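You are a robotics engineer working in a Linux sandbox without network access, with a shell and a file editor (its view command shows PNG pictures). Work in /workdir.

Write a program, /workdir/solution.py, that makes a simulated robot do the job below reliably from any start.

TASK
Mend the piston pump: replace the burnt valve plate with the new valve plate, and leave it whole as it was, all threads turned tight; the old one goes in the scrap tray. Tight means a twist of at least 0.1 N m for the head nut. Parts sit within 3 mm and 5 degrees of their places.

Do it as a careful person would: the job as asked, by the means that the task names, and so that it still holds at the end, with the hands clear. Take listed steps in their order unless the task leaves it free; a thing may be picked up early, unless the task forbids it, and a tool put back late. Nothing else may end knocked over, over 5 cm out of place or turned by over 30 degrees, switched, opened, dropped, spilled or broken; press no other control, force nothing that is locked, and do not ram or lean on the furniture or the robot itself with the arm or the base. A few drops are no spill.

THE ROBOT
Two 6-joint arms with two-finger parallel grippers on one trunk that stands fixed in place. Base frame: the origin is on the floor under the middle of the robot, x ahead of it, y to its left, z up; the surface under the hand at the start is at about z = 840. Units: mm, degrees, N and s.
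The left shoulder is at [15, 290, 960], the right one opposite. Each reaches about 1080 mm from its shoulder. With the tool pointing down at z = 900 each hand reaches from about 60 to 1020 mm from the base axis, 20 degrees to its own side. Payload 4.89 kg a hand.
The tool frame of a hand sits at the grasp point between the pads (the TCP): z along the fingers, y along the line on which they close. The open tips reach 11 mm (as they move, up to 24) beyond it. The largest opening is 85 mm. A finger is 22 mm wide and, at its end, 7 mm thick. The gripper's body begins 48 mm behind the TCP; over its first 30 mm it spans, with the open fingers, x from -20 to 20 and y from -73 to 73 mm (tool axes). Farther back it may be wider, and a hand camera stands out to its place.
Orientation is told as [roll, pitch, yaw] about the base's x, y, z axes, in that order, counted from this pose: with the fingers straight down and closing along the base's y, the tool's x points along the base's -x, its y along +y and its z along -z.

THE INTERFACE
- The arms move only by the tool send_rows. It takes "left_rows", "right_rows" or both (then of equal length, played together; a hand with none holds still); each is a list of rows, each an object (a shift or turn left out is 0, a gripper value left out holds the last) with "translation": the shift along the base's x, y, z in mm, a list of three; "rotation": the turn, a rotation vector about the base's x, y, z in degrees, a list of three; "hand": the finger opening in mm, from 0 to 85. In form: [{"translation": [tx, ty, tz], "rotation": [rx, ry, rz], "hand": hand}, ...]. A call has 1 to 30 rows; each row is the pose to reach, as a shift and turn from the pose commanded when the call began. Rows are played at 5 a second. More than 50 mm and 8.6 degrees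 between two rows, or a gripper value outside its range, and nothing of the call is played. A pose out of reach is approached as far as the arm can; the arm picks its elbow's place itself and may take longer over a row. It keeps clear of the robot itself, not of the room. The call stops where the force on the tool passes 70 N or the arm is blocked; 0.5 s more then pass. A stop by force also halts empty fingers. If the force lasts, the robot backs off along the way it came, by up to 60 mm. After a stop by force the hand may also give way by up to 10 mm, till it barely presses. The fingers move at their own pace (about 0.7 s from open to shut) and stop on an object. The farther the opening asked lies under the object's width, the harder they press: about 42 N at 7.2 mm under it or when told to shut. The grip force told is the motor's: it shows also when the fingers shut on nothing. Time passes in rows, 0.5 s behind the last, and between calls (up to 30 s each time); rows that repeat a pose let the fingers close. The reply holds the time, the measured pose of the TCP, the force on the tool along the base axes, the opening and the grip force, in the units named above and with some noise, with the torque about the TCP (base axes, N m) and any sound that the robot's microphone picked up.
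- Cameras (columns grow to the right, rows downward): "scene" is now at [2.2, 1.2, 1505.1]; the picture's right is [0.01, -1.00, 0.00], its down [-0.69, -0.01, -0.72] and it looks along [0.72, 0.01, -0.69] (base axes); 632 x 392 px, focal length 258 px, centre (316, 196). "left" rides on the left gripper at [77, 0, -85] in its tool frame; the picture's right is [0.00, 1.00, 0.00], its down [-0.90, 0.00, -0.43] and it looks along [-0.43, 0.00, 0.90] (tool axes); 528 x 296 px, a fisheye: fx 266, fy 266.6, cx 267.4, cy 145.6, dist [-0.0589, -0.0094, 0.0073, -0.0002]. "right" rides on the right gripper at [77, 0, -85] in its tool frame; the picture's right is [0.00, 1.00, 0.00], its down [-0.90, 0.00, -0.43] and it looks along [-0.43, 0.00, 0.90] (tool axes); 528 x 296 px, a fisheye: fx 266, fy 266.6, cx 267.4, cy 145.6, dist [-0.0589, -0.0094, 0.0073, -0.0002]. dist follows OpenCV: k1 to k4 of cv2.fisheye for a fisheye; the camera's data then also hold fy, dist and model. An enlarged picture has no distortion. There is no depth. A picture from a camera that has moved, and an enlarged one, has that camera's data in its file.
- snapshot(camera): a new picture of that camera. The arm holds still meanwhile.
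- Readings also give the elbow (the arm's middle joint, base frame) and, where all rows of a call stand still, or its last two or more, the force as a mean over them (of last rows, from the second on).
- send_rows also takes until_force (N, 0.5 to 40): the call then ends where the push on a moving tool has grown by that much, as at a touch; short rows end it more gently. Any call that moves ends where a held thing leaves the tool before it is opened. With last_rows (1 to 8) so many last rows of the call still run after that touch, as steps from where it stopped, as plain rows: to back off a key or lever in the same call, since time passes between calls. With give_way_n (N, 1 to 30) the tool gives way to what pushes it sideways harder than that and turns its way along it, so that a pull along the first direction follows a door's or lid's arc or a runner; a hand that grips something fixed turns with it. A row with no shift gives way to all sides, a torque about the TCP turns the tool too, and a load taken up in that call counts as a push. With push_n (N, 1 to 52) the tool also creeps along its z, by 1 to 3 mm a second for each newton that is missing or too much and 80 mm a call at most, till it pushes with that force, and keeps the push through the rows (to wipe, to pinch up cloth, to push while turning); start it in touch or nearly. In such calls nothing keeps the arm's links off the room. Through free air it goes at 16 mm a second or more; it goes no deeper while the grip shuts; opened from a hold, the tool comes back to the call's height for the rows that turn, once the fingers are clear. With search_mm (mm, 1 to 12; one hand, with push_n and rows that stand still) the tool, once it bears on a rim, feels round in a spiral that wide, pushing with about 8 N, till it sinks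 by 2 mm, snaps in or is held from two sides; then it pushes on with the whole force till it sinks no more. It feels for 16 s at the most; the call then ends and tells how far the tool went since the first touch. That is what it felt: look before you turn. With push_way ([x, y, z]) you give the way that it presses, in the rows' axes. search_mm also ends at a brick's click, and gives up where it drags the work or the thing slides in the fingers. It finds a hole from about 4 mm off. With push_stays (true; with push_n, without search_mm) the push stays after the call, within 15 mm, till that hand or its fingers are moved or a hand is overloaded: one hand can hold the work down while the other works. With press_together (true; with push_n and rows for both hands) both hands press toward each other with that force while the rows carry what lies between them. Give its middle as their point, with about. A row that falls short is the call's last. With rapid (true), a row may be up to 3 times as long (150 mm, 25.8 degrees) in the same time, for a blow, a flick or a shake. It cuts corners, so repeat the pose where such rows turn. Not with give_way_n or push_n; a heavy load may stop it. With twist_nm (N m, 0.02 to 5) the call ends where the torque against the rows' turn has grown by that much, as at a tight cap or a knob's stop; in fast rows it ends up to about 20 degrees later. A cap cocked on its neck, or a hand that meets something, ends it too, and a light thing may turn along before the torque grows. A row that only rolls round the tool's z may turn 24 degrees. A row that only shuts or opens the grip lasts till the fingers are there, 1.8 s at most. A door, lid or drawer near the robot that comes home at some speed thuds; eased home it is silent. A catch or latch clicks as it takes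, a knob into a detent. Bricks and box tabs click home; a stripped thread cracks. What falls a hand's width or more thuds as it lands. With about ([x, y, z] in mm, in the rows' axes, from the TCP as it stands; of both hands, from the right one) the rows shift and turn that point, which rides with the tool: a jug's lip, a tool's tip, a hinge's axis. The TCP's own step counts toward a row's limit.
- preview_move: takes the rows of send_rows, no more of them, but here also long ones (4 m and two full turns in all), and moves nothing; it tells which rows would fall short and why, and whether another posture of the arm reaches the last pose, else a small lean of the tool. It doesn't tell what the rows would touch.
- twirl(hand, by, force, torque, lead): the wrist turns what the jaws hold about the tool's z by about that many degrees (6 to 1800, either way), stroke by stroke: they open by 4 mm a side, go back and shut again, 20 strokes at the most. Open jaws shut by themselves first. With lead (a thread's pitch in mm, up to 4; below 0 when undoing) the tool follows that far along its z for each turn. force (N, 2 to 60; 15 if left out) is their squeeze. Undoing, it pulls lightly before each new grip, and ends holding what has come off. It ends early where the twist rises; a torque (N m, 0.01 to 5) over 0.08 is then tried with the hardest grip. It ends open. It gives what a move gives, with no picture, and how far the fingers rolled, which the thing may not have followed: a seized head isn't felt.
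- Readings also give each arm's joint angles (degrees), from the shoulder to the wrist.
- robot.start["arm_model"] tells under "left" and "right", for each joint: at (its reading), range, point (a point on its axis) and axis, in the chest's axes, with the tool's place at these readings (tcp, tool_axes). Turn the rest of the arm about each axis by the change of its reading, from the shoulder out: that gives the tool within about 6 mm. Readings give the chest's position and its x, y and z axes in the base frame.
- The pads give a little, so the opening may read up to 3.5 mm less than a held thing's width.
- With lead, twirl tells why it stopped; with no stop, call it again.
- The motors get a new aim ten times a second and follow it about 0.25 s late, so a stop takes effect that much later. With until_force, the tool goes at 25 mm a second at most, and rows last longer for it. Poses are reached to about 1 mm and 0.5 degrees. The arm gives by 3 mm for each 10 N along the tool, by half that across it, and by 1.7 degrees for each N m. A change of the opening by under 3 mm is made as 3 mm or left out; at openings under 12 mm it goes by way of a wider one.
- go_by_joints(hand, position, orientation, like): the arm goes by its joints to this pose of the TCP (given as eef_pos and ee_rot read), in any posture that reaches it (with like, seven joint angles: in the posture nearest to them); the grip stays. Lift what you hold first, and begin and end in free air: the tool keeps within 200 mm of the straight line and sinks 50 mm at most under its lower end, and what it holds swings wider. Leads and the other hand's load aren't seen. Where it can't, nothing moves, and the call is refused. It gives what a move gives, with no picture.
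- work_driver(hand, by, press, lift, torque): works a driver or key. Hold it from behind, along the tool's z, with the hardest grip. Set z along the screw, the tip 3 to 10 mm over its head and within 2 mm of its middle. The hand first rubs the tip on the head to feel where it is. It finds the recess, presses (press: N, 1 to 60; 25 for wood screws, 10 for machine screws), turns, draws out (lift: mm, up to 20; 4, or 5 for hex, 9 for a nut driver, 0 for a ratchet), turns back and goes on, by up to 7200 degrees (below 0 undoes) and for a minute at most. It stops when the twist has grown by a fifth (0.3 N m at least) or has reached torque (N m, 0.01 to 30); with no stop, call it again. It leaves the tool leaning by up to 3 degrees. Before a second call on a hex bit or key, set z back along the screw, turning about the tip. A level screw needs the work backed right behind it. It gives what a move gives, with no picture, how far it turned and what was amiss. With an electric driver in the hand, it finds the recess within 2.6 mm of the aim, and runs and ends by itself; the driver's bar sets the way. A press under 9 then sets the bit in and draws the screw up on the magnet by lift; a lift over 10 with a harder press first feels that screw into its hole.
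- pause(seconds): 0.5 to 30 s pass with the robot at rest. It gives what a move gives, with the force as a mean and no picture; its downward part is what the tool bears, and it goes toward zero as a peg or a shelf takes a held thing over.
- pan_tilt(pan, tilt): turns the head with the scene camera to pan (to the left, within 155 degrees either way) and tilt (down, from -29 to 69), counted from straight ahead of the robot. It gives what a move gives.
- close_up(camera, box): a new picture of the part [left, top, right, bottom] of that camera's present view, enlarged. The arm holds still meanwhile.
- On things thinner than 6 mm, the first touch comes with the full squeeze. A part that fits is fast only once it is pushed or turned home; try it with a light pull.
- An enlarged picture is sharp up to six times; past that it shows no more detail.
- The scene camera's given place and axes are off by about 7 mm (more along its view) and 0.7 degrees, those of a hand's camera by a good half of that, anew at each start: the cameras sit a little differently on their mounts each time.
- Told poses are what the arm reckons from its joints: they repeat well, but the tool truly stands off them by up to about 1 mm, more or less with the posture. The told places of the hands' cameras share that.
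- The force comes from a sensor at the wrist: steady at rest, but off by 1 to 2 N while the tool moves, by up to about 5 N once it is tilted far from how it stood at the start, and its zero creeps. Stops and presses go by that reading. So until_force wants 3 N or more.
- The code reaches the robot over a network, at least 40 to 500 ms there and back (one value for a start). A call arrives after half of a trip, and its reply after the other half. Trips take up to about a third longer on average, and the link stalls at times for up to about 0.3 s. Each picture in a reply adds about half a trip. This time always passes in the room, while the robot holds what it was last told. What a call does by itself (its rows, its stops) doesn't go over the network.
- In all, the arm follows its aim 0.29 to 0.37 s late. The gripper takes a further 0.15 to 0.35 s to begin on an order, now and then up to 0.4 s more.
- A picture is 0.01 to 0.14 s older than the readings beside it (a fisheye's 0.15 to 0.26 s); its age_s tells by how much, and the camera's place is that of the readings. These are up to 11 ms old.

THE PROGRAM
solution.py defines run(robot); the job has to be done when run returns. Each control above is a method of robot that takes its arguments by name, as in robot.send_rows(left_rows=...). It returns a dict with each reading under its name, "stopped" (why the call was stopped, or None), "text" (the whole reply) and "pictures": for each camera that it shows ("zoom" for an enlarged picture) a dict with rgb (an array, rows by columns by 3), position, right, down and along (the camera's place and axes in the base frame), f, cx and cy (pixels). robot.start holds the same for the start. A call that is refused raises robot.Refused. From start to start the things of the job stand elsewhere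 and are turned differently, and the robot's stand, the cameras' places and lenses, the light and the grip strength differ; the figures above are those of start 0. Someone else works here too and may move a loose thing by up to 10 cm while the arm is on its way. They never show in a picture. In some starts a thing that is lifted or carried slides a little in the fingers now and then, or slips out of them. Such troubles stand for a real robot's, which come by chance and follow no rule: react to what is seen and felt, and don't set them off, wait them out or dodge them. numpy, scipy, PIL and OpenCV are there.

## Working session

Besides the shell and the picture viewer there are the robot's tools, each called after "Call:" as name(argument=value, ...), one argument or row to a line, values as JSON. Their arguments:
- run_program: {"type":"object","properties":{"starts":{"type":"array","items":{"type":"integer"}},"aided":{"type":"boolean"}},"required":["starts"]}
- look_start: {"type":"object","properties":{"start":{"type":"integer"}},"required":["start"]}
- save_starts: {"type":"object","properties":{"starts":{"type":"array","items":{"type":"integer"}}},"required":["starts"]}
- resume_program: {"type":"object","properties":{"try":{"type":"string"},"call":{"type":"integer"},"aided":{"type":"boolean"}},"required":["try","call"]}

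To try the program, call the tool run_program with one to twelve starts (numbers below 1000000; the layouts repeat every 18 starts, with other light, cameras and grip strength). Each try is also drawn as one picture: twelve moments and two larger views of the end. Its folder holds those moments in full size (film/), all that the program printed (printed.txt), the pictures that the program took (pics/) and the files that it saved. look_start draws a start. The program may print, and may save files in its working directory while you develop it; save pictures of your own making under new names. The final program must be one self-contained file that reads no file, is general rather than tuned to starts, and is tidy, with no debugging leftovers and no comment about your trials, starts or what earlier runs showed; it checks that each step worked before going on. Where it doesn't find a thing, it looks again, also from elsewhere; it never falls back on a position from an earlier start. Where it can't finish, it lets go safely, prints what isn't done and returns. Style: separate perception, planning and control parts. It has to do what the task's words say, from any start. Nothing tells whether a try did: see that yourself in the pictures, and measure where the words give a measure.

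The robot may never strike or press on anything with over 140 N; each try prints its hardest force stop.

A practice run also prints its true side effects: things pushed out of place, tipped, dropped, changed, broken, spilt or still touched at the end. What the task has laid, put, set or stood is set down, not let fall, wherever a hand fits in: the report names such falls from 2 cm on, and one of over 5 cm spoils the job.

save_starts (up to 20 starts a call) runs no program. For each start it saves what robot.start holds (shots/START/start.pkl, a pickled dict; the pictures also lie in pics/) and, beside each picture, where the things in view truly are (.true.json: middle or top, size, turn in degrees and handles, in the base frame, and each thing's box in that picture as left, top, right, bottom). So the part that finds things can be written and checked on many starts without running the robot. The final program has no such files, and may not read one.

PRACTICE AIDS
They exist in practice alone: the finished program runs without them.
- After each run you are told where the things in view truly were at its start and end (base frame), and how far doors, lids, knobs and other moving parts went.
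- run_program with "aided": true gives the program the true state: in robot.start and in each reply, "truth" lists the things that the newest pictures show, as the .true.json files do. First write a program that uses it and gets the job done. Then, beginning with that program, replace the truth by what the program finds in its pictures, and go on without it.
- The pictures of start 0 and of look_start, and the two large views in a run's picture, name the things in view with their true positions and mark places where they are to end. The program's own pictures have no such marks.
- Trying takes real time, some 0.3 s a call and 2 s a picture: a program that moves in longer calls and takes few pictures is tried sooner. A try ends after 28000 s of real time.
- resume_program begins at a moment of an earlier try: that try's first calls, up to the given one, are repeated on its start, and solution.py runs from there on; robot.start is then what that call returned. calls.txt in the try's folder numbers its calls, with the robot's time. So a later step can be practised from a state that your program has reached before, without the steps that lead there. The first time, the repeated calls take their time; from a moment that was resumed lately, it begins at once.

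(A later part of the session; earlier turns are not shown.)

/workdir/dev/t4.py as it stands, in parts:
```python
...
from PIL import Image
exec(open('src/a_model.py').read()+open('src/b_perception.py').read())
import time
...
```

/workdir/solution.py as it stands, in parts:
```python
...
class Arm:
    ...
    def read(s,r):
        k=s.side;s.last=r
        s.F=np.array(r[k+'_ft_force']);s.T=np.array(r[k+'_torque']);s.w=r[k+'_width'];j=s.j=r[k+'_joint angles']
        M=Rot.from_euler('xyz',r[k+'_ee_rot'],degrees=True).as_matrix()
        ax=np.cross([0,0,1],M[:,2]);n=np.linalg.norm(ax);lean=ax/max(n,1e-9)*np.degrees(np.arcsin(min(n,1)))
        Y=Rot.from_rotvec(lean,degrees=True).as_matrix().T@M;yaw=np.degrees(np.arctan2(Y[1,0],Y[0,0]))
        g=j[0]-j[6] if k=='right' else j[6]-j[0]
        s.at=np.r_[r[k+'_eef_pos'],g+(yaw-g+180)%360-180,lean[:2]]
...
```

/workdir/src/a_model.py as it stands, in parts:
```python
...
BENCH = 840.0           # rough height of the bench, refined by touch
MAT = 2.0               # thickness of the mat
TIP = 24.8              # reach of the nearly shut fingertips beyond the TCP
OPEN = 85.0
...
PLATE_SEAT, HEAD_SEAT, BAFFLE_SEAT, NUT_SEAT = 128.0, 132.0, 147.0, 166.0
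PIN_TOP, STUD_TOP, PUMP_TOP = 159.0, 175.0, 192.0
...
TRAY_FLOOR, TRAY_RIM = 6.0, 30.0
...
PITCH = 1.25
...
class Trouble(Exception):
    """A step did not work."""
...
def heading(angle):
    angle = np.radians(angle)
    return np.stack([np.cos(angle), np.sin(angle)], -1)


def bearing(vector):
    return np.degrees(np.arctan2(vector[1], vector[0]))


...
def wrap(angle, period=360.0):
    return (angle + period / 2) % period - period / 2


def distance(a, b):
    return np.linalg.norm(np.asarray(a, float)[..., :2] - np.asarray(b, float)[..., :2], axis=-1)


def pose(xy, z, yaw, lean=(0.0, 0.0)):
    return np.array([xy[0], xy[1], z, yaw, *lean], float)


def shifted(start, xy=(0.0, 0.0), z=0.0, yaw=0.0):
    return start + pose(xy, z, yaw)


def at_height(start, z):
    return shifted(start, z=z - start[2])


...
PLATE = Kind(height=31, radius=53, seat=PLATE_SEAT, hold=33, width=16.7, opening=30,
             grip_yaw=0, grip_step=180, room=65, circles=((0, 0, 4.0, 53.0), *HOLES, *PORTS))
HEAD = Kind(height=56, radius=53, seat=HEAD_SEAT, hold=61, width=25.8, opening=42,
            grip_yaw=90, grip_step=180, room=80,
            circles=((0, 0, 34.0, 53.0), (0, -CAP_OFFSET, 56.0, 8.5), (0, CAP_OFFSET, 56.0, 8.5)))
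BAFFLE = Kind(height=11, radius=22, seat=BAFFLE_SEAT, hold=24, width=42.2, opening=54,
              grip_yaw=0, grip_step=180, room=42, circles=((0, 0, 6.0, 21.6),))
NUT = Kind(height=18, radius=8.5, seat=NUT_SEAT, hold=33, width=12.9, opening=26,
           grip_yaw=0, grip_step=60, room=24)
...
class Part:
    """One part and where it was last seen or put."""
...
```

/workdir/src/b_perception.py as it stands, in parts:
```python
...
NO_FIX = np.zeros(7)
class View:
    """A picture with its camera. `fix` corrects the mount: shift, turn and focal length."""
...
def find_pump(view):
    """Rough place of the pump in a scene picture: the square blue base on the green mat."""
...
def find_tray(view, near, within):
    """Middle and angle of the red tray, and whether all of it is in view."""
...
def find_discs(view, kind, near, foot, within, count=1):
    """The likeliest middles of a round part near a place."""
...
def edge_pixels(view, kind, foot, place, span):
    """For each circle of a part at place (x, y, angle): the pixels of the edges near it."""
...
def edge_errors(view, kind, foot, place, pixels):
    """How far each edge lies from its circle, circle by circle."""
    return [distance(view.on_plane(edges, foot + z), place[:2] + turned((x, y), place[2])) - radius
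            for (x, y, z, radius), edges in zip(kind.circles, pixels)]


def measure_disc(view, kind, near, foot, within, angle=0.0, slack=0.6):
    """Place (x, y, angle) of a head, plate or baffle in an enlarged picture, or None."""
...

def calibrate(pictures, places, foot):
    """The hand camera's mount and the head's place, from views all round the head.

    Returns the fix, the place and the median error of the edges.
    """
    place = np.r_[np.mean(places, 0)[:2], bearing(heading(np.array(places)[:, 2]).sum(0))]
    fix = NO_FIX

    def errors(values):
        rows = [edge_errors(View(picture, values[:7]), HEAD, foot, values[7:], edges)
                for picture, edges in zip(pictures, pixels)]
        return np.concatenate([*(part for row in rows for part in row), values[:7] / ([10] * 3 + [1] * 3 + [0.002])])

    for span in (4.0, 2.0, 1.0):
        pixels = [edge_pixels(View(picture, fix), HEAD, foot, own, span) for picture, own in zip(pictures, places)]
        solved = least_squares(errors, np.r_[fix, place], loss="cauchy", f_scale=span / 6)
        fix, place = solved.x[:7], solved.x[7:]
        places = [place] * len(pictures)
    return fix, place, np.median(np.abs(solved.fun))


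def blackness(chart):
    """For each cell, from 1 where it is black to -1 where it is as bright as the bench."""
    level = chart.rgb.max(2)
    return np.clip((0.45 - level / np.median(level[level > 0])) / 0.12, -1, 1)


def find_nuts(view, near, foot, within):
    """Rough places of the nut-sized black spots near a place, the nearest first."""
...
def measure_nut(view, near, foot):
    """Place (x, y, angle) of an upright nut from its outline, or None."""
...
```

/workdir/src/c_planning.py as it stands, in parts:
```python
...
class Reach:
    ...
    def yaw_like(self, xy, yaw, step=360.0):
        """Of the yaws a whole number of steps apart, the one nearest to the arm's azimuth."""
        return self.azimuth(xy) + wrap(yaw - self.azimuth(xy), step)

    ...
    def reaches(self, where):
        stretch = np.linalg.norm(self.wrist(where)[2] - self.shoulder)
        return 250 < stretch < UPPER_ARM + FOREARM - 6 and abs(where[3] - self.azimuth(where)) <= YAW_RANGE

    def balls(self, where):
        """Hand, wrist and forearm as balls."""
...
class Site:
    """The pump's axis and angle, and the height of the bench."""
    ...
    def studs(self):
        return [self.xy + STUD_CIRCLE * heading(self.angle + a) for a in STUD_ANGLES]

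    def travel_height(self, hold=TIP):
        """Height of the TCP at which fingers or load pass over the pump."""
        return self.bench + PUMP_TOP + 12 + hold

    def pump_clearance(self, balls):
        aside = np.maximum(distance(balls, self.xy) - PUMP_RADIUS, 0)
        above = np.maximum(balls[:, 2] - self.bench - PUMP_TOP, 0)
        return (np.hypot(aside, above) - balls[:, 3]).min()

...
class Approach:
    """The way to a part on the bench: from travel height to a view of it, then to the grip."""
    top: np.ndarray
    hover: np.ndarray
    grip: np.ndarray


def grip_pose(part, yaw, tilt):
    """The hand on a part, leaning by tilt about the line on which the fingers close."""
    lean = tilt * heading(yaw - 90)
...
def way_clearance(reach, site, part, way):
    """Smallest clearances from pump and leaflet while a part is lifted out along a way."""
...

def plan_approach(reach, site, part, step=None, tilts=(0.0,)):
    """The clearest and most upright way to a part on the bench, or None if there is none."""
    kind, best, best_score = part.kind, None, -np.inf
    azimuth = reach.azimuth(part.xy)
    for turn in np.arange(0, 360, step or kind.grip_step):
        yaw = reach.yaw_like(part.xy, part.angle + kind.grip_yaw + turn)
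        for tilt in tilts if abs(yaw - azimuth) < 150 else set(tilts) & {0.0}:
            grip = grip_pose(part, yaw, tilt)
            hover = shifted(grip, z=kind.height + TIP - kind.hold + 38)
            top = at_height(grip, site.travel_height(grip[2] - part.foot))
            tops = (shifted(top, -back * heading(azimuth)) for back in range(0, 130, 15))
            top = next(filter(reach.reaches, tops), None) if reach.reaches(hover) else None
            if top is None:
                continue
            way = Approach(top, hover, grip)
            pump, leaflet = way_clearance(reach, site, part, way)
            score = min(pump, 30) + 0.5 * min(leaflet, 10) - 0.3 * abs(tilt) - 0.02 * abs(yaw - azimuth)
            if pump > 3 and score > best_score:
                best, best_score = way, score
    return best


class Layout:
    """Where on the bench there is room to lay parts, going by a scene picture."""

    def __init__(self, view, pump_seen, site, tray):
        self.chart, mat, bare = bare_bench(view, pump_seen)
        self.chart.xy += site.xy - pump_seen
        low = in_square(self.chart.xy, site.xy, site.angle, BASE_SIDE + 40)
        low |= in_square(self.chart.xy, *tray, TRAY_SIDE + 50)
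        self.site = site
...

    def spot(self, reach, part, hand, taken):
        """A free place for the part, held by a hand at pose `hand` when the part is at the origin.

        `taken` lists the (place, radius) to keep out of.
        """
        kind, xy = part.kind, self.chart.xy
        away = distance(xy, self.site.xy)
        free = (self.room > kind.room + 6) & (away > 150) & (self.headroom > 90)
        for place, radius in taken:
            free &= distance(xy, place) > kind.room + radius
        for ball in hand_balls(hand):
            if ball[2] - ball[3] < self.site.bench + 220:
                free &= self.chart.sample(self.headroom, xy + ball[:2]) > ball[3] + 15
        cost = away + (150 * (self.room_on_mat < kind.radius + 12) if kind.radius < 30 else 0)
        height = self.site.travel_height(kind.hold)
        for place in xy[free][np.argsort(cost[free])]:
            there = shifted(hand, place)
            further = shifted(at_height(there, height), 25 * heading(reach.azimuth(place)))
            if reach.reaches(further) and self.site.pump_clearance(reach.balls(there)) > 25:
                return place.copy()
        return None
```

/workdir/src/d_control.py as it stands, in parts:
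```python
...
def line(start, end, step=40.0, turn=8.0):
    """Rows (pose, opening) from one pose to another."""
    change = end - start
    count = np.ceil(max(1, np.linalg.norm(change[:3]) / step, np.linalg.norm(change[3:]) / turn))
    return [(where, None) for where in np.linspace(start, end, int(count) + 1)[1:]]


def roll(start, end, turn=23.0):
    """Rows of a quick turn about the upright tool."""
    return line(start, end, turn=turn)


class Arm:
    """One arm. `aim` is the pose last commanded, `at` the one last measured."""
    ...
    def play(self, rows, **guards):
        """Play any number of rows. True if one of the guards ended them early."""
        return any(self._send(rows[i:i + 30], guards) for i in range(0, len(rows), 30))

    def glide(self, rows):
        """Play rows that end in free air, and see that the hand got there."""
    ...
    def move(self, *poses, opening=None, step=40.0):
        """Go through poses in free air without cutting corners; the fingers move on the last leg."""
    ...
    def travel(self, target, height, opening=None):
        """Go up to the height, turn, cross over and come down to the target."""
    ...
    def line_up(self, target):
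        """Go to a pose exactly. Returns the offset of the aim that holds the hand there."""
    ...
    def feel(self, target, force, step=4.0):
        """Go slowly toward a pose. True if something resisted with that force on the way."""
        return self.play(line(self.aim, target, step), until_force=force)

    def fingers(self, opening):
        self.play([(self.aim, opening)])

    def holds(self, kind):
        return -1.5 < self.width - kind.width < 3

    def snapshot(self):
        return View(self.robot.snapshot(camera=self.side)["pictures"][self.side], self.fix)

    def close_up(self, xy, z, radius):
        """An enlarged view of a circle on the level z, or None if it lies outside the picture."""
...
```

```bash
cd /workdir; python3 - <<'E'
s=open('src/b_perception.py').read()
a=s.index('def calibrate');b=s.index('def blackness')
s=s[:a]+'''def calibrate(pictures, places, foot, known=None):
    """A hand camera's mount and the head's place, from views all round the head.

    With the head's place known, one view will do. Returns fix, place and the edges' median error.
    """
    place = np.r_[np.mean(places, 0)[:2], bearing(heading(np.array(places)[:, 2]).sum(0))]
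    fix = NO_FIX

    def errors(values):
        rows = [edge_errors(View(picture, values[:7]), HEAD, foot, values[7:], edges)
                for picture, edges in zip(pictures, pixels)]
        doubts = values[:7] / [10, 10, 10, 1, 1, 1, 0.002]
        return np.concatenate([*(circle for row in rows for circle in row), doubts])

    for span in (4.0, 2.0, 1.0):
        pixels = [edge_pixels(View(picture, fix), HEAD, foot, own, span) for picture, own in zip(pictures, places)]
        if known is None:
            solved = least_squares(errors, np.r_[fix, place], loss="soft_l1", f_scale=span / 10)
            fix, place = solved.x[:7], solved.x[7:]
        else:
            solved = least_squares(lambda values: errors(np.r_[values, known]), fix, loss="soft_l1", f_scale=span / 10)
            fix, place = solved.x, known
        places = [place] * len(pictures)
    return fix, place, np.median(np.abs(solved.fun))


'''+s[b:]
open('src/b_perception.py','w').write(s)
s=open('src/c_planning.py').read()
s=s.replace('''    grip: np.ndarray


def grip_pose''','''    grip: np.ndarray
    merit: float = 0.0


def grip_pose''')
a=s.index('def plan_approach');b=s.index('class Layout')
s=s[:a]+'''def plan_approach(reach, site, part, leaning=False):
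    """The clearest and most upright way to a part on the bench, or None if there is none.

    A leaning hand reaches farther, and may take a plate by any two flats of its post.
    """
    kind, ways = part.kind, []
    azimuth = reach.azimuth(part.xy)
    for turn in np.arange(0, 360, 60 if leaning else kind.grip_step):
        yaw = reach.yaw_like(part.xy, part.angle + kind.grip_yaw + turn)
        for tilt in np.arange(-40, 41, 2.5) if leaning and abs(yaw - azimuth) < 155 else [0.0]:
            grip = grip_pose(part, yaw, tilt)
            hover = shifted(grip, z=kind.height + TIP - kind.hold + 38)
            top = at_height(grip, site.travel_height(grip[2] - part.foot))
            tops = (shifted(top, -back * heading(azimuth)) for back in range(0, 130, 15))
            top = next(filter(reach.reaches, tops), None) if reach.reaches(hover) else None
            if top is not None:
                way = Approach(top, hover, grip)
                pump, leaflet = way_clearance(reach, site, part, way)
                way.merit = min(pump, 30) + 0.5 * min(leaflet, 10) - 0.3 * abs(tilt) - 0.02 * abs(yaw - azimuth)
                ways += [way] if pump > 3 else []
    return max(ways, key=lambda way: way.merit, default=None)


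'''+s[b:]
s=s.replace('''    def spot(self, reach, part, hand, taken):
        """A free place for the part, held by a hand at pose `hand` when the part is at the origin.

        `taken` lists the (place, radius) to keep out of.
        """
        kind, xy = part.kind, self.chart.xy''','''    def spot(self, kind, reach, hand, picker, taken):
        """A free place for a part, or None.

        It is put there by the arm `reach`, whose pose is `hand` with the part at the origin, and
        must be taken up again by the arm `picker`. `taken` lists (place, radius) to keep out of.
        """
        xy = self.chart.xy''')
a=s.index('            there = shifted(hand, place)');b=s.index('                return place.copy()')
s=s[:a]+'''            there, azimuth = shifted(hand, place), picker.azimuth(place)
            if (reach.reaches(at_height(there, height + 10))
                    and picker.reaches(pose(place + 25 * heading(azimuth), height, azimuth))
                    and self.site.pump_clearance(reach.balls(there)) > 25):
'''+s[b:]
open('src/c_planning.py','w').write(s)
E
cat > src/e_job.py <<'E'
# ======================================================================================
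# The job
# ======================================================================================

TRIES = 4
TURN_HOLD = 37.0        # TCP over a seated nut's foot: any lower, the turning fingers meet the head's block
TURN_OPENING = 19.0
STROKE = 300.0          # a whole number of flats
TIGHT = 0.19            # twist to tighten to


class Job:
    def __init__(self, robot):
        self.robot = robot
        self.arms = [Arm(robot, side) for side in ("left", "right")]
        self.arm = None         # works on the pump
        self.active = None      # is out over the bench
        self.site = self.layout = self.tray = None
        self.parts = []
        self.held = None

    # ---- getting about ---------------------------------------------------------------

    def rest(self, arm):
        """Draw an arm up and back to its own side."""
        xy = arm.reach.shoulder[:2] + [300, -60 * arm.reach.inward]
        if self.active is arm:
            self.back_out(arm)
            arm.travel(pose(xy, 1290, arm.reach.azimuth(xy)), self.site.travel_height() + 40)
            self.active = None
        else:
            arm.move(pose(xy, 1290, arm.aim[3]))

    def use(self, arm):
        if self.active not in (None, arm):
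            self.rest(self.active)
        self.active = arm
        return arm

    def back_out(self, arm, hold=TIP):
        """Rise to travel height, drawing in as far as the arm's reach makes needful."""
        if arm.aim[2] < self.site.travel_height(hold) - 1:
            top = at_height(arm.aim, self.site.travel_height(hold))
            tops = (shifted(top, -back * heading(arm.reach.azimuth(top))) for back in range(0, 130, 15))
            arm.move(next(filter(arm.reach.reaches, tops), top))

    def go(self, target, opening=None):
        """Take the active hand, with what it holds, over everything to a pose."""
        hold = self.held.kind.hold if self.held else TIP
        self.active.travel(target, self.site.travel_height(hold), opening)

    def view_pose(self, xy, z, yaw, beyond=25.0):
        """A pose from which the active hand's camera looks down on a place."""
        reach = self.active.reach
        poses = [pose(xy + ahead * heading(yaw), z, reach.yaw_like(xy, yaw)) for ahead in np.arange(beyond, -90, -15)]
        return next(filter(reach.reaches, poses), None)

    # ---- finding things --------------------------------------------------------------

    def survey(self):
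        """Find pump and tray with the head camera, and choose the arm that works on the pump."""
        for arm in self.arms:
            self.rest(arm)
        for pan in (None, 0, 35, -35, 70, -70):
            if pan is not None:
                self.robot.pan_tilt(pan=pan, tilt=45)
            view = View(self.robot.snapshot(camera="scene")["pictures"]["scene"])
            seen = find_pump(view)
            tray = None if seen is None else find_tray(view, seen, 350)
            if tray is not None:
                break
        else:
            raise Trouble("pump and scrap tray not found")
        # The leaflet stands right of the pump, so the left arm is better where both reach.
        self.arm = min(self.arms, key=lambda arm: distance(arm.reach.shoulder, seen) + 20 * arm.reach.inward)
        self.site = Site(seen, 0.0, BENCH)
        self.measure_pump()
        self.tray = tray[0] + self.site.xy - seen, tray[1]
        self.layout = Layout(view, seen, self.site, self.tray)

    def head_view(self, yaw, within):
        """A picture of the head on the pump and the head's place in it, or None."""
        site, arm = self.site, self.active
        foot = site.bench + HEAD_SEAT
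        where = self.view_pose(site.xy, foot + 108 + within / 2, yaw)
        if where is None:
            return None
        self.go(where, OPEN)
        view = arm.close_up(site.xy, foot + 34, HEAD.radius + within)
        place = view and measure_disc(view, HEAD, site.xy, foot, within, slack=2.5)
        return None if place is None else (view.picture, place)

    def measure_pump(self):
        """Calibrate the camera on the head, which gives the pump's place; then feel its height."""
        site, arm = self.site, self.use(self.arm)
        azimuth = arm.reach.azimuth(site.xy)
        first = next(filter(None, (self.head_view(azimuth + turn, 55) for turn in (0, -60, 60, -120))), None)
        if first is None:
            raise Trouble("the pump's head not found")
        site.xy = first[1][:2]
        views = []
        for turns in ((-135, -45, 45, 135), (90, 0, -90), (-160, -20, 20, 160)):
            views += filter(None, (self.head_view(azimuth + turn, 18) for turn in turns))
            if len(views) >= 4:
                arm.fix, place, error = calibrate(*zip(*views), site.bench + HEAD_SEAT)
                if error < 0.35:
                    break
        else:
            raise Trouble("the pump's head could not be measured")
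        site.xy, site.angle = place[:2], place[2]
        site.bench = self.feel_head() - NUT_SEAT
        arm.fix, place, _ = calibrate(*zip(*views), site.bench + HEAD_SEAT)
        site.xy, site.angle = place[:2], place[2]

    def feel_head(self):
        """Height of the head's top face, felt with the shut fingers between two nuts."""
        site, arm = self.site, self.arm
        yaw = arm.reach.yaw_like(site.xy, site.angle, 180)
        face = pose(site.xy - 36 * heading(yaw), site.bench + NUT_SEAT + TIP, yaw)
        self.go(at_height(face, site.travel_height()), 0)
        arm.move(shifted(face, z=30))
        if not (arm.feel(shifted(face, z=7), 4) or arm.feel(shifted(face, z=-14), 4, step=2)):
            raise Trouble("the head is not where it was seen")
        return arm.at[2] - TIP

    def ready_camera(self, arm):
        """Calibrate the second arm's camera on the head before it is first used."""
        site = self.site
        for turn in (0, -30, 30) if arm.fix is NO_FIX else ():
            found = self.head_view(arm.reach.azimuth(site.xy) + turn, 18)
            if found:
                known = np.r_[site.xy, site.angle]
                fix, _, error = calibrate([found[0]], [found[1]], site.bench + HEAD_SEAT, known)
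                if error < 0.4:
                    arm.fix = fix
                    return

    def measure(self, part, near, within):
        """Look closely for a part near a place, and note where it is. True if it is there."""
        kind = part.kind
        view = self.active.close_up(near, part.foot + kind.height / 2, kind.radius + within + 8)
        if view is None:
            return False
        if kind is NUT:
            places = (measure_nut(view, xy, part.foot) for xy in find_nuts(view, near, part.foot, within))
            place = next((found for found in places if found is not None), None)
        else:
            place = measure_disc(view, kind, near, part.foot, within, part.angle)
        if place is not None:
            part.xy, part.angle = place[:2], place[2]
        return place is not None

    def search(self, part, near, within):
        """Look for a part on the bench from above, from one side after the other."""
        arm, site = self.active, self.site
        others = [other.xy for other in self.parts if other is not part and not other.on_pump]
        for turn in (0, 60, -60, 120, -120, 165):
            where = self.view_pose(near, site.travel_height() + 10, arm.reach.azimuth(near) + turn, beyond=70)
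            if where is None:
                continue
            self.go(where, OPEN)
            view = arm.snapshot()
            if part.kind is NUT:
                spots = find_nuts(view, near, part.foot, within)
            else:
                spots = find_discs(view, part.kind, near, part.foot, within, count=4)
            for xy in spots[:6]:
                if all(distance(xy, other) > 12 for other in others) and self.measure(part, xy, 12):
                    return
        raise Trouble(f"the {part.name} not found")

    def look_at_tray(self):
        """Note where the tray is now; the hand looks past what it may hold."""
        arm = self.active
        height = self.site.travel_height(PLATE.hold)
        for turn in (0, 0, -50, 50, -110, 110):
            middle = self.tray[0]
            where = self.view_pose(middle, height, arm.reach.azimuth(middle) + turn, beyond=105)
            if where is not None:
                self.go(where)
                found = find_tray(arm.snapshot(), middle, 130)
                if found is not None:
                    self.tray = found[:2]
                    if found[2]:
                        return
        raise Trouble("the scrap tray not found")

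    # ---- taking and laying down ------------------------------------------------------

    def clasp(self, part):
        """Shut the fingers on a part. True if its width is right; if not, they open again."""
        arm = self.active
        arm.fingers(0)
        if arm.holds(part.kind):
            self.held = part
        else:
            arm.fingers(part.kind.opening)
        return self.held is part

    def release(self, opening):
        """Open the fingers and draw them up off the part."""
        arm, kind = self.active, self.held.kind
        self.held = None
        arm.glide([(arm.aim, opening)] + line(arm.aim, shifted(arm.aim, z=kind.height + TIP - kind.hold + 12), 15))

    def best_approach(self, part, leaning):
        """The arm and the way with which to take a part from the bench."""
        options = []
        for arm in self.arms if leaning else [self.arm]:
            way = plan_approach(arm.reach, self.site, part, leaning)
            if way:
                options.append((way.merit + 4 * (arm is self.active), arm, way))
        return max(options, key=lambda option: option[0], default=(0, None, None))[1:]

    def pick(self, part, leaning=False):
        """Take a part from the bench, after a close look at it, and lift it clear."""
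        for _ in range(2 * TRIES):
            arm, way = self.best_approach(part, leaning)
            if way is None and part.kind is PLATE and not leaning:
                self.bring_near(part)
                continue
            if way is None:
                raise Trouble(f"the {part.name} is out of reach")
            self.ready_camera(self.use(arm))
            self.go(way.top, OPEN)
            arm.move(way.hover)
            before = np.r_[part.xy, part.angle]
            if not self.measure(part, part.xy, 14):
                arm.move(way.top)
                self.search(part, part.xy, 150)
                continue
            turn = wrap(part.angle - before[2], 60 if leaning else part.kind.grip_step)
            shift = part.xy - before[:2]
            if np.hypot(*shift) < 12 and (abs(turn) < 10 or part.kind is NUT):
                way.grip = grip_pose(part, way.grip[3] + turn, way.grip[4:] @ heading(way.grip[3] - 90))
                if self.reach_down(part, way.grip, 12 * leaning) and self.clasp(part):
                    arm.move(shifted(way.grip, z=25), step=10)
                    arm.move(at_height(way.grip, way.hover[2]), pose(way.top, way.top[2], way.grip[3], way.grip[4:]))
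                    return
                arm.move(at_height(way.grip, way.hover[2]))
            arm.move(way.top)
        raise Trouble(f"the {part.name} could not be picked up")

    def reach_down(self, part, grip, wider=0.0):
        """Lower the open fingers round a part. True if nothing was in their way."""
        arm, kind = self.active, part.kind
        above = shifted(grip, z=kind.height + TIP - kind.hold + 8)
        arm.move(above, opening=kind.opening + wider, step=8)
        offset = arm.line_up(above)
        return not arm.feel(grip + offset, 6, step=5) or arm.at[2] < grip[2] + 3.5

    def lay(self, part, hand, xy, level):
        """Set the held part down at a place. True if it met a surface at about that level."""
        arm = self.active
        down = shifted(hand, xy, level)
        self.go(shifted(down, z=36))
        if not arm.feel(shifted(down, z=-8), 4, step=5):
            raise Trouble(f"nothing bears the {part.name}")
        if arm.at[2] > down[2] + 8:
            return False
        part.xy, part.foot, part.on_pump = xy, level + min(arm.at[2] - down[2], MAT), False
        self.release(part.kind.opening + 6)
        return True

    def hand_on(self, part):
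        """The pose of the hand if the part that it holds stood at the origin."""
        aim = self.active.aim
        return grip_pose(Part("", part.kind, np.zeros(2), 0.0, 0.0), aim[3], aim[4:] @ heading(aim[3] - 90))

    def park(self, part):
        """Lay the held part on a free piece of the bench."""
        arm, hand = self.active, self.hand_on(part)
        turn = 0.0
        if np.hypot(*hand[4:]) < 1:
            hand = pose((0, 0), part.kind.hold, arm.reach.azimuth(self.site.xy))
            turn = hand[3] - arm.aim[3]
        taken = [(other.xy, other.kind.room) for other in self.parts if other is not part and not other.on_pump]
        taken.append((self.tray[0], TRAY_SIDE / 2))
        for _ in range(TRIES):
            xy = self.layout.spot(part.kind, arm.reach, hand, self.arm.reach, taken)
            if xy is None:
                break
            if self.lay(part, hand, xy, self.site.bench):
                part.angle += turn
                return
            taken.append((xy, 40))
        raise Trouble(f"no room for the {part.name}")

    def bring_near(self, plate):
        """Fetch a plate with a leaning hand to where the working arm takes it from above."""
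        self.pick(plate, leaning=True)
        self.park(plate)

    def scrap(self, plate):
        """Lay the held plate in the tray."""
        arm = self.arm
        for _ in range(TRIES):
            self.look_at_tray()
            hand = pose((0, 0), PLATE.hold, arm.aim[3])
            if self.lay(plate, hand, self.tray[0], self.site.bench + TRAY_FLOOR):
                return
        raise Trouble("the burnt plate does not go into the tray")

    # ---- on and off the pump ---------------------------------------------------------

    def seat_pose(self, part):
        site, kind = self.site, part.kind
        yaw = self.arm.reach.yaw_like(site.xy, site.angle + kind.grip_yaw, kind.grip_step)
        return pose(site.xy, site.bench + kind.seat + kind.hold, yaw)

    def lift_off(self, part):
        """Take head, baffle or plate off the pump."""
        arm, grip = self.use(self.arm), self.seat_pose(part)
        clear = at_height(grip, self.site.travel_height(part.kind.hold))
        self.go(at_height(grip, self.site.travel_height()), part.kind.opening)
        if not (self.reach_down(part, grip) and self.clasp(part)):
            raise Trouble(f"the {part.name} could not be gripped")
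        if arm.feel(at_height(arm.aim, self.site.bench + STUD_TOP + part.kind.hold + 3), 25, step=5):
            raise Trouble(f"the {part.name} does not come off")
        arm.move(clear)
        part.on_pump = False

    def fit(self, part):
        """Put the held head, baffle or plate in its place on the pump."""
        arm, site, kind = self.arm, self.site, part.kind
        turn = wrap(site.angle - part.angle, kind.grip_step if kind is BAFFLE else 360)
        seat = self.seat_pose(part)
        seat[3] = arm.reach.yaw_like(site.xy, seat[3] + 180 * round(wrap(arm.aim[3] + turn - seat[3]) / 180))
        entry = at_height(seat, site.bench + (PIN_TOP if kind is BAFFLE else STUD_TOP) + kind.hold)
        self.go(at_height(seat, site.travel_height(kind.hold)))
        offset = arm.line_up(shifted(entry, z=7))
        for shift in (0, 1.5, -1.5, 3, -3, 4.5, -4.5):
            aside = offset + pose(shift * heading(seat[3]), 0, 0)
            if shift:
                arm.play(line(arm.aim, at_height(arm.aim, entry[2] + 6), 5) + [(shifted(entry, z=6) + aside, None)])
            touched = arm.feel(shifted(entry, z=-5) + aside, 7, step=2.5) or arm.feel(shifted(seat, z=-5) + aside, 8)
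            if touched and arm.at[2] < seat[2] + 5:
                part.xy, part.foot, part.angle, part.on_pump = site.xy, site.bench + kind.seat, site.angle, True
                self.release(kind.opening)
                return
        raise Trouble(f"the {part.name} does not go on")

    # ---- threads ---------------------------------------------------------------------

    def regrip(self, start):
        """Rows that let go of a nut, turn the hand to the start of a stroke and grip again."""
        return [(self.arm.aim, TURN_OPENING), *roll(self.arm.aim, start), (start, 0)]

    def on_thread(self, weightless):
        """Pull lightly at the held nut. True if it stays where it is."""
        arm = self.arm
        before = arm.aim.copy()
        arm.play([(shifted(before, z=3.5), None)])
        return arm.push < weightless - 3

    def undo(self, nut):
        """Unscrew a nut and lift it off its stud."""
        arm, site = self.use(self.arm), self.site
        azimuth = arm.reach.azimuth(nut.xy)
        end = pose(nut.xy, site.bench + NUT_SEAT + TURN_HOLD, azimuth + 155)
        start = shifted(end, yaw=-STROKE)
        first = shifted(start, yaw=wrap(nut.angle - start[3] - 20, 60) + 20)
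        self.go(at_height(first, site.travel_height()), TURN_OPENING)
        offset = arm.line_up(shifted(first, z=14))
        weightless = arm.push
        if arm.feel(first + offset, 6) or not self.clasp(nut):
            raise Trouble("a head nut could not be gripped")
        start, end = start + offset, shifted(end + offset, z=PITCH * STROKE / 360)
        pulled = shifted(end, z=3.5)
        rows = roll(arm.aim, end)
        for _ in range(14):
            arm.play(rows + [(pulled, None)])
            if not arm.holds(NUT):
                raise Trouble("the fingers have lost the nut")
            if arm.push > weightless - 3 and not arm.feel(shifted(pulled, z=7), 5, step=3):
                nut.on_pump = False
                return
            rows = [(end, None), (end, TURN_OPENING), *roll(end, start), (start, 0), *roll(start, end)]
        raise Trouble("a head nut does not come off")

    def screw_on(self, nut, stud):
        """Start the held nut on a stud, run it down and tighten it."""
        arm, site = self.arm, self.site
        start = pose(stud, site.bench + NUT_SEAT + TURN_HOLD + PITCH * STROKE / 720, arm.reach.azimuth(stud) + 150)
        entry = at_height(start, site.bench + STUD_TOP + NUT.hold)
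        self.go(at_height(entry, site.travel_height(NUT.hold)))
        offset = arm.line_up(shifted(entry, z=7))
        weightless = arm.push
        for _ in range(TRIES):
            if not arm.feel(shifted(entry, z=-7) + offset, 4, step=2):
                raise Trouble("the nut misses its stud")
            pressed = shifted(arm.aim, z=-1.2)
            arm.play([(pressed, None)] + roll(pressed, shifted(pressed, z=-PITCH * STROKE / 360, yaw=-STROKE)))
            if self.on_thread(weightless):
                break
            arm.play(roll(arm.aim, shifted(arm.aim, yaw=STROKE)))
        else:
            raise Trouble("the nut does not take on its thread")
        arm.play([(shifted(arm.aim, z=-2.5), None)])
        start = start + offset
        self.tighten(start)
        nut.xy, nut.foot, nut.on_pump = stud, site.bench + NUT_SEAT, True
        self.release(TURN_OPENING)

    def tighten(self, start):
        arm = self.arm
        end = shifted(start, z=-PITCH * STROKE / 360, yaw=-STROKE)
        for stroke in range(12):
            again = shifted(start, yaw=wrap(arm.aim[3] - start[3] + 20, 60) - 20)
            arm.play(self.regrip(again))
            if not arm.holds(NUT):
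                raise Trouble("the fingers have lost the nut")
            slack = arm.twist
            if arm.play(roll(again, end, 23 if stroke < 4 else 10), twist_nm=0.06):
                for _ in range(12):
                    arm.play([(arm.aim, None)] * 2)
                    if arm.twist - slack > TIGHT:
                        return
                    if arm.aim[3] < end[3] - 10:
                        break
                    arm.play([(shifted(arm.aim, yaw=-3), None)])
        raise Trouble("a head nut does not get tight")


E
cat > dev/log.py <<'E'
# ---- dev logging ----
import time as _time
class _Log:
    def __init__(s, r): s._r = r; s.start = r.start; s.Refused = r.Refused; s.n = 0; s.truth = r.start.get('truth'); s.t0 = _time.time()
    def __getattr__(s, name):
        f = getattr(s._r, name)
        def call(**kw):
            import sys
            fr = sys._getframe(1); who = []
            while fr:
                if fr.f_code.co_name not in ('_send', 'play', '<genexpr>', 'glide', 'run', '_run', '<module>', '_run_code', '_run_module_as_main'): who.append(fr.f_code.co_name)
                fr = fr.f_back
            r = f(**kw); s.n += 1
            if r.get('truth'): s.truth = r['truth']
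            w = '<'.join(who[:3])
            if name == 'send_rows':
                k = 'left' if 'left_rows' in kw else 'right'
                st = (r['stopped'] or '')
                st = 'TOUCH' if 'changed by as much' in st else st[:200]
                ex = {a: b for a, b in r.items() if not a.startswith(('left', 'right', 'chest', 'head', 'pictures', 'stopped')) and a not in ('t', 'text', 'truth')}
                print(s.n, r['t'], k[0], w, len(kw[k + '_rows']), r[k + '_eef_pos'], r[k + '_ee_rot'], 'F', r[k + '_ft_force'], 'Tz', r[k + '_torque'][2], 'w', r[k + '_width'], round(r[k + '_grip_force']), st, ex or '')
            else:
                print(s.n, name, w, kw, 'real', round(_time.time() - s.t0))
            return r
        return call
def _truth(robot, *names):
    for t in robot.truth or []:
        if any(n in t['name'] for n in names): print('      T', [v for k, v in t.items() if k not in ('box', 'size')])
def _spy(name):
    f = globals()[name]
    def g(*a, **k):
        t = _time.time(); r = f(*a, **k)
        def sh(v):
            if isinstance(v, (tuple, list)): return [sh(x) for x in v]
            return np.round(v, 2).tolist() if isinstance(v, (np.ndarray, float)) else v
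        print('   ', name, [sh(x) for x in a[1:] if isinstance(x, (np.ndarray, float, int))], '->', sh(r), '%.1fs' % (_time.time() - t)); return r
    globals()[name] = g
for _n in ('find_pump', 'find_tray', 'measure_disc', 'calibrate', 'measure_nut', 'find_nuts'): _spy(_n)
E
cat > dev/test1.py <<'E'
def run(robot):
    robot=_Log(robot)
    job=Job(robot)
    try:
        job.survey()
        site=job.site;print('SITE',site,job.tray);_truth(robot,'pad')
        new=Part('new plate',PLATE,site.xy,site.bench+MAT,0.0)
        job.parts=[new]
        job.search(new,site.xy,380);_truth(robot,'valve')
        job.bring_near(new)
        nut=Part('nut',NUT,site.studs()[0],site.bench+NUT_SEAT,site.angle,True)
        job.parts.append(nut)
        job.undo(nut);job.park(nut);job.pick(nut);_truth(robot,'nut')
        job.screw_on(nut,site.studs()[0])
        job.head_view(job.arm.reach.azimuth(site.xy),18);_truth(robot,'nut')
    except Trouble as e:
        print('TROUBLE',e)
E
cat > dev/build.sh <<'E'
#!/bin/bash
# build.sh [extra files...]
cd /workdir; cat src/a_model.py src/b_perception.py src/c_planning.py src/d_control.py src/e_job.py "$@" > solution.py; python3 -m py_compile solution.py && wc -l solution.py
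E
chmod +x dev/build.sh; dev/build.sh dev/log.py dev/test1.py; which pyflakes flake8 pylint
```

```text
1204 solution.py
which: no pyflakes in (/usr/local/sbin:/usr/local/bin:/usr/sbin:/usr/bin:/sbin:/bin)
which: no flake8 in (/usr/local/sbin:/usr/local/bin:/usr/sbin:/usr/bin:/sbin:/bin)
which: no pylint in (/usr/local/sbin:/usr/local/bin:/usr/sbin:/usr/bin:/sbin:/bin)
```

Call:
run_program(
  starts=[1,12],
  aided=true,
)

```text
start 1: the program crashed; ended at 46 s after 29 calls; force stops 0; side effects: ve plate is still touched; picture: runs/017_start1/film.png
truly, at the start (base frame, mm): valve plate middle [892.0, 67.0, 857.0], turned 78.0 degrees; pad head middle [725.0, 0.0, 1000.0], turned 180.0 degrees; head nut middle [697.0, -34.0, 1015.0], turned -180.0 degrees; head nut middle [753.0, -34.0, 1015.0], turned -180.0 degrees; head nut middle [759.0, 28.0, 1015.0], turned -180.0 degrees; head nut middle [691.0, 28.0, 1015.0], turned -180.0 degrees; scrap top [542.0, 75.0, 846.0], turned 180.0 degrees; vice jaw middle [260.0, 10.0, 910.0], slid to 0.0 (shut 0.0, open 80.0); scrap tray middle [542.0, 75.0, 856.0], turned 180.0 degrees
truly, at the end (base frame, mm): valve plate middle [848.0, 77.0, 1060.0], turned 78.0 degrees; pad head middle [725.0, 0.0, 1000.0], turned 180.0 degrees; head nut middle [697.0, -34.0, 1015.0], turned -180.0 degrees; head nut middle [753.0, -34.0, 1015.0], turned -180.0 degrees; head nut middle [759.0, 28.0, 1015.0], turned -180.0 degrees; head nut middle [691.0, 28.0, 1015.0], turned -180.0 degrees; burnt valve plate middle [725.0, 0.0, 983.0], turned -180.0 degrees; scrap top [542.0, 75.0, 846.0], turned 180.0 degrees; piston pump leaflet middle [772.0, -228.0, 947.0], turned -168.0 degrees; scrap tray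 middle [542.0, 75.0, 856.0], turned 180.0 degrees; left carton flap middle [613.0, -775.0, 1081.0], turned to 100.0 degrees (shut 0.0, open 190.0); spare ring pliers grip middle [1021.0, -258.0, 845.0], turned to -0.0 degrees (shut 0.0, open 9.0)
truly, parts that move: vice jaw slides from 0 (shut) to 80 (open) mm: 0 at the start, 0 to 0 on the way, 0 at the end; left carton flap turns from 0 (shut) to 190 (open) degrees: 100 at the start, 100 to 100 on the way, 100 at the end; spare ring pliers grip turns from 0 (shut) to 9 (open) degrees: -0 at the start, -0 to -0 on the way, -0 at the end
, -22.4] F [-0.4, -0.3, -0.4] Tz -0.02 w 81.2 0  
19 snapshot snapshot<search {'camera': 'left'} real 49
20 close_up close_up<measure<search {'camera': 'left', 'box': [306, 105, 401, 200]} real 50
    measure_disc [[889.75, 65.06], 840.8, 12, 0.0] -> [890.91, 66.03, 257.06] 0.0s
      T ['valve plate', [892.0, 67.0, 857.0], 78.0, 0, [842.0, 873.0]]
21 34.1 l move<travel<go 10 [845.8, 79.4, 1076.3] [-0.2, -4.8, -43.0] F [-0.9, -0.2, 0.3] Tz 0.01 w 85.2 0  
22 35.8 l move<pick<bring_near 4 [889.6, 67.5, 934.8] [-0.1, -4.7, -42.9] F [-0.3, -0.7, 0.5] Tz 0.01 w 85.2 0  
23 close_up close_up<measure<pick {'camera': 'left', 'box': [165, 15, 373, 223]} real 55
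    measure_disc [[890.91, 66.03], 840.8, 14, 257.06] -> [891.77, 67.33, 257.19] 0.0s
24 38.1 l move<reach_down<pick 4 [890.1, 68.6, 905.4] [0.2, -5.1, -43.0] F [-0.5, 0.0, 0.9] Tz 0.01 w 42.0 0  
25 39.0 l move<line_up<reach_down 1 [890.1, 68.6, 905.4] [0.2, -5.1, -43.0] F [-0.5, 0.1, 0.9] Tz 0.0 w 42.0 0  
26 41.2 l feel<reach_down<pick 7 [890.2, 68.5, 874.3] [0.2, -5.0, -42.5] F [-0.3, -0.6, 0.3] Tz 0.02 w 42.0 0  
27 42.7 l fingers<clasp<pick 1 [890.1, 68.6, 874.3] [0.2, -5.0, -42.5] F [0.2, -0.3, 0.1] Tz 0.02 w 16.8 30  
28 44.0 l move<pick<bring_near 3 [890.2, 68.6, 899.2] [0.2, -5.0, -42.5] F [-0.5, 0.0, -3.1] Tz -0.01 w 16.8 31  
29 46.1 l move<pick<bring_near 7 [845.8, 79.0, 1076.2] [0.2, -5.0, -42.5] F [-0.6, -0.2, -3.1] Tz -0.02 w 16.8 31  
Traceback (most recent call last):
  File "solution.py", line 1197, in run
    job.bring_near(new)
    ~~~~~~~~~~~~~~^^^^^
  File "solution.py", line 1017, in bring_near
    self.park(plate)
    ~~~~~~~~~^^^^^^^
  File "solution.py", line 1005, in park
    xy = self.layout.spot(part.kind, arm.reach, hand, self.arm.reach, taken)
  File "solution.py", line 575, in spot
    free &= self.chart.sample(self.headroom, xy + ball[:2]) > ball[3] + 15
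            ~~~~~~~~~~~~~~~~~^^^^^^^^^^^^^^^^^^^^^^^^^^^^^^
  File "solution.py", line 178, in sample
    found = cv2.remap(layer.astype(np.float32), cells[..., 0], cells[..., 1], cv2.INTER_LINEAR)
cv2.error: OpenCV(4.12.0) /io/opencv/modules/imgproc/src/imgwarp.cpp:1713: error: (-215:Assertion failed) dst.cols < SHRT_MAX && dst.rows < SHRT_MAX && src.cols < SHRT_MAX && src.rows < SHRT_MAX in function 'remap'

start 12: the program crashed; ended at 68 s after 34 calls; force stops 0; side effects: ve plate is still touched; picture: runs/017_start12/film.png
truly, at the start (base frame, mm): valve plate middle [985.0, -28.0, 857.0], turned -62.0 degrees; pad head middle [725.0, -100.0, 1000.0], turned 180.0 degrees; head nut middle [697.0, -134.0, 1015.0], turned 180.0 degrees; head nut middle [753.0, -134.0, 1015.0], turned 180.0 degrees; head nut middle [759.0, -72.0, 1015.0], turned 180.0 degrees; head nut middle [691.0, -72.0, 1015.0], turned 180.0 degrees; burnt valve plate middle [725.0, -100.0, 983.0], turned 180.0 degrees; scrap top [542.0, -25.0, 846.0], turned 180.0 degrees; piston pump leaflet middle [731.0, -360.0, 947.0], turned -156.0 degrees; vice jaw middle [260.0, -90.0, 910.0], slid to 0.0 (shut 0.0, open 80.0); scrap tray middle [542.0, -25.0, 856.0], turned 180.0 degrees
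truly, at the end (base frame, mm): valve plate middle [954.0, -21.0, 1060.0], turned -62.0 degrees; pad head middle [725.0, -100.0, 1000.0], turned 180.0 degrees; head nut middle [697.0, -134.0, 1015.0], turned 180.0 degrees; head nut middle [753.0, -134.0, 1015.0], turned 180.0 degrees; head nut middle [759.0, -72.0, 1015.0], turned 180.0 degrees; head nut middle [691.0, -72.0, 1015.0], turned 180.0 degrees; burnt valve plate middle [725.0, -100.0, 983.0], turned 180.0 degrees; scrap top [542.0, -25.0, 846.0], turned 180.0 degrees; safety vent middle [1275.0, -36.0, 867.0], turned 180.0 degrees; red gauge middle [1275.0, -92.0, 871.0], turned 180.0 degrees; blue gauge middle [1275.0, -162.0, 871.0], turned 180.0 degrees; gauge rack middle [1275.0, -120.0, 850.0], turned 180.0 degrees; spare ring pliers grip middle [1021.0, -358.0, 845.0], turned to -0.0 degrees (shut 0.0, open 9.0); spare ring pliers middle [1056.0, -351.0, 845.0], turned 78.0 degrees; piston pump leaflet middle [731.0, -360.0, 947.0], turned -156.0 degrees
truly, parts that move: vice jaw slides from 0 (shut) to 80 (open) mm: 0 at the start, 0 to 0 on the way, 0 at the end; spare ring pliers grip turns from 0 (shut) to 9 (open) degrees: -0 at the start, -0 to -0 on the way, -0 at the end
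] -> [[1.85, 3.85, 7.41, 0.77, 0.02, 0.07, 0.0], [725.24, -100.16, -0.63], 0.1] 0.0s
24 51.7 l move<travel<go 11 [947.1, -5.7, 1076.2] [-0.1, -39.9, -62.7] F [1.0, -0.8, -2.1] Tz -0.03 w 85.1 0  
25 53.4 l move<pick<bring_near 4 [975.6, -16.8, 935.8] [-0.1, -40.0, -62.7] F [1.0, -0.6, -1.5] Tz -0.05 w 85.1 0  
26 close_up close_up<measure<pick {'camera': 'left', 'box': [135, 0, 388, 253]} real 77
    measure_disc [[982.8, -30.65], 841.7, 14, 117.06] -> [985.28, -28.19, 117.41] 0.1s
27 56.2 l move<reach_down<pick 4 [977.6, -13.8, 905.5] [-0.1, -40.0, -62.7] F [1.4, -0.8, -1.7] Tz -0.03 w 42.2 0  
28 57.3 l move<line_up<reach_down 1 [977.6, -13.8, 905.4] [-0.1, -40.0, -62.7] F [1.3, -0.9, -1.6] Tz -0.04 w 42.2 0  
29 58.4 l line_up<reach_down<pick 1 [978.6, -14.9, 905.3] [-0.1, -40.0, -62.7] F [1.4, -0.6, -1.8] Tz -0.06 w 42.2 0  
30 59.4 l line_up<reach_down<pick 1 [977.6, -13.6, 905.7] [-0.1, -40.0, -62.7] F [1.5, -0.6, -2.0] Tz -0.08 w 42.2 0  
31 61.7 l feel<reach_down<pick 7 [977.5, -13.8, 874.6] [-0.1, -40.0, -62.7] F [1.1, -0.5, -1.5] Tz -0.03 w 42.2 0  
32 63.4 l fingers<clasp<pick 1 [977.4, -13.7, 874.5] [-0.1, -40.0, -62.7] F [1.7, -0.5, -1.5] Tz -0.03 w 16.7 24  
33 65.8 l move<pick<bring_near 3 [977.9, -14.1, 900.8] [-0.1, -39.9, -62.7] F [0.9, -0.9, -5.3] Tz -0.03 w 16.7 24  
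34 68.0 l move<pick<bring_near 7 [947.1, -7.2, 1076.2] [0.3, -40.0, -62.9] F [1.6, -0.7, -4.8] Tz -0.09 w 16.7 24  
Traceback (most recent call last):
  File "solution.py", line 1197, in run
    job.bring_near(new)
    ~~~~~~~~~~~~~~^^^^^
  File "solution.py", line 1017, in bring_near
    self.park(plate)
    ~~~~~~~~~^^^^^^^
  File "solution.py", line 1005, in park
    xy = self.layout.spot(part.kind, arm.reach, hand, self.arm.reach, taken)
  File "solution.py", line 575, in spot
    free &= self.chart.sample(self.headroom, xy + ball[:2]) > ball[3] + 15
            ~~~~~~~~~~~~~~~~~^^^^^^^^^^^^^^^^^^^^^^^^^^^^^^
  File "solution.py", line 178, in sample
    found = cv2.remap(layer.astype(np.float32), cells[..., 0], cells[..., 1], cv2.INTER_LINEAR)
cv2.error: OpenCV(4.12.0) /io/opencv/modules/imgproc/src/imgwarp.cpp:1713: error: (-215:Assertion failed) dst.cols < SHRT_MAX && dst.rows < SHRT_MAX && src.cols < SHRT_MAX && src.rows < SHRT_MAX in function 'remap'
```

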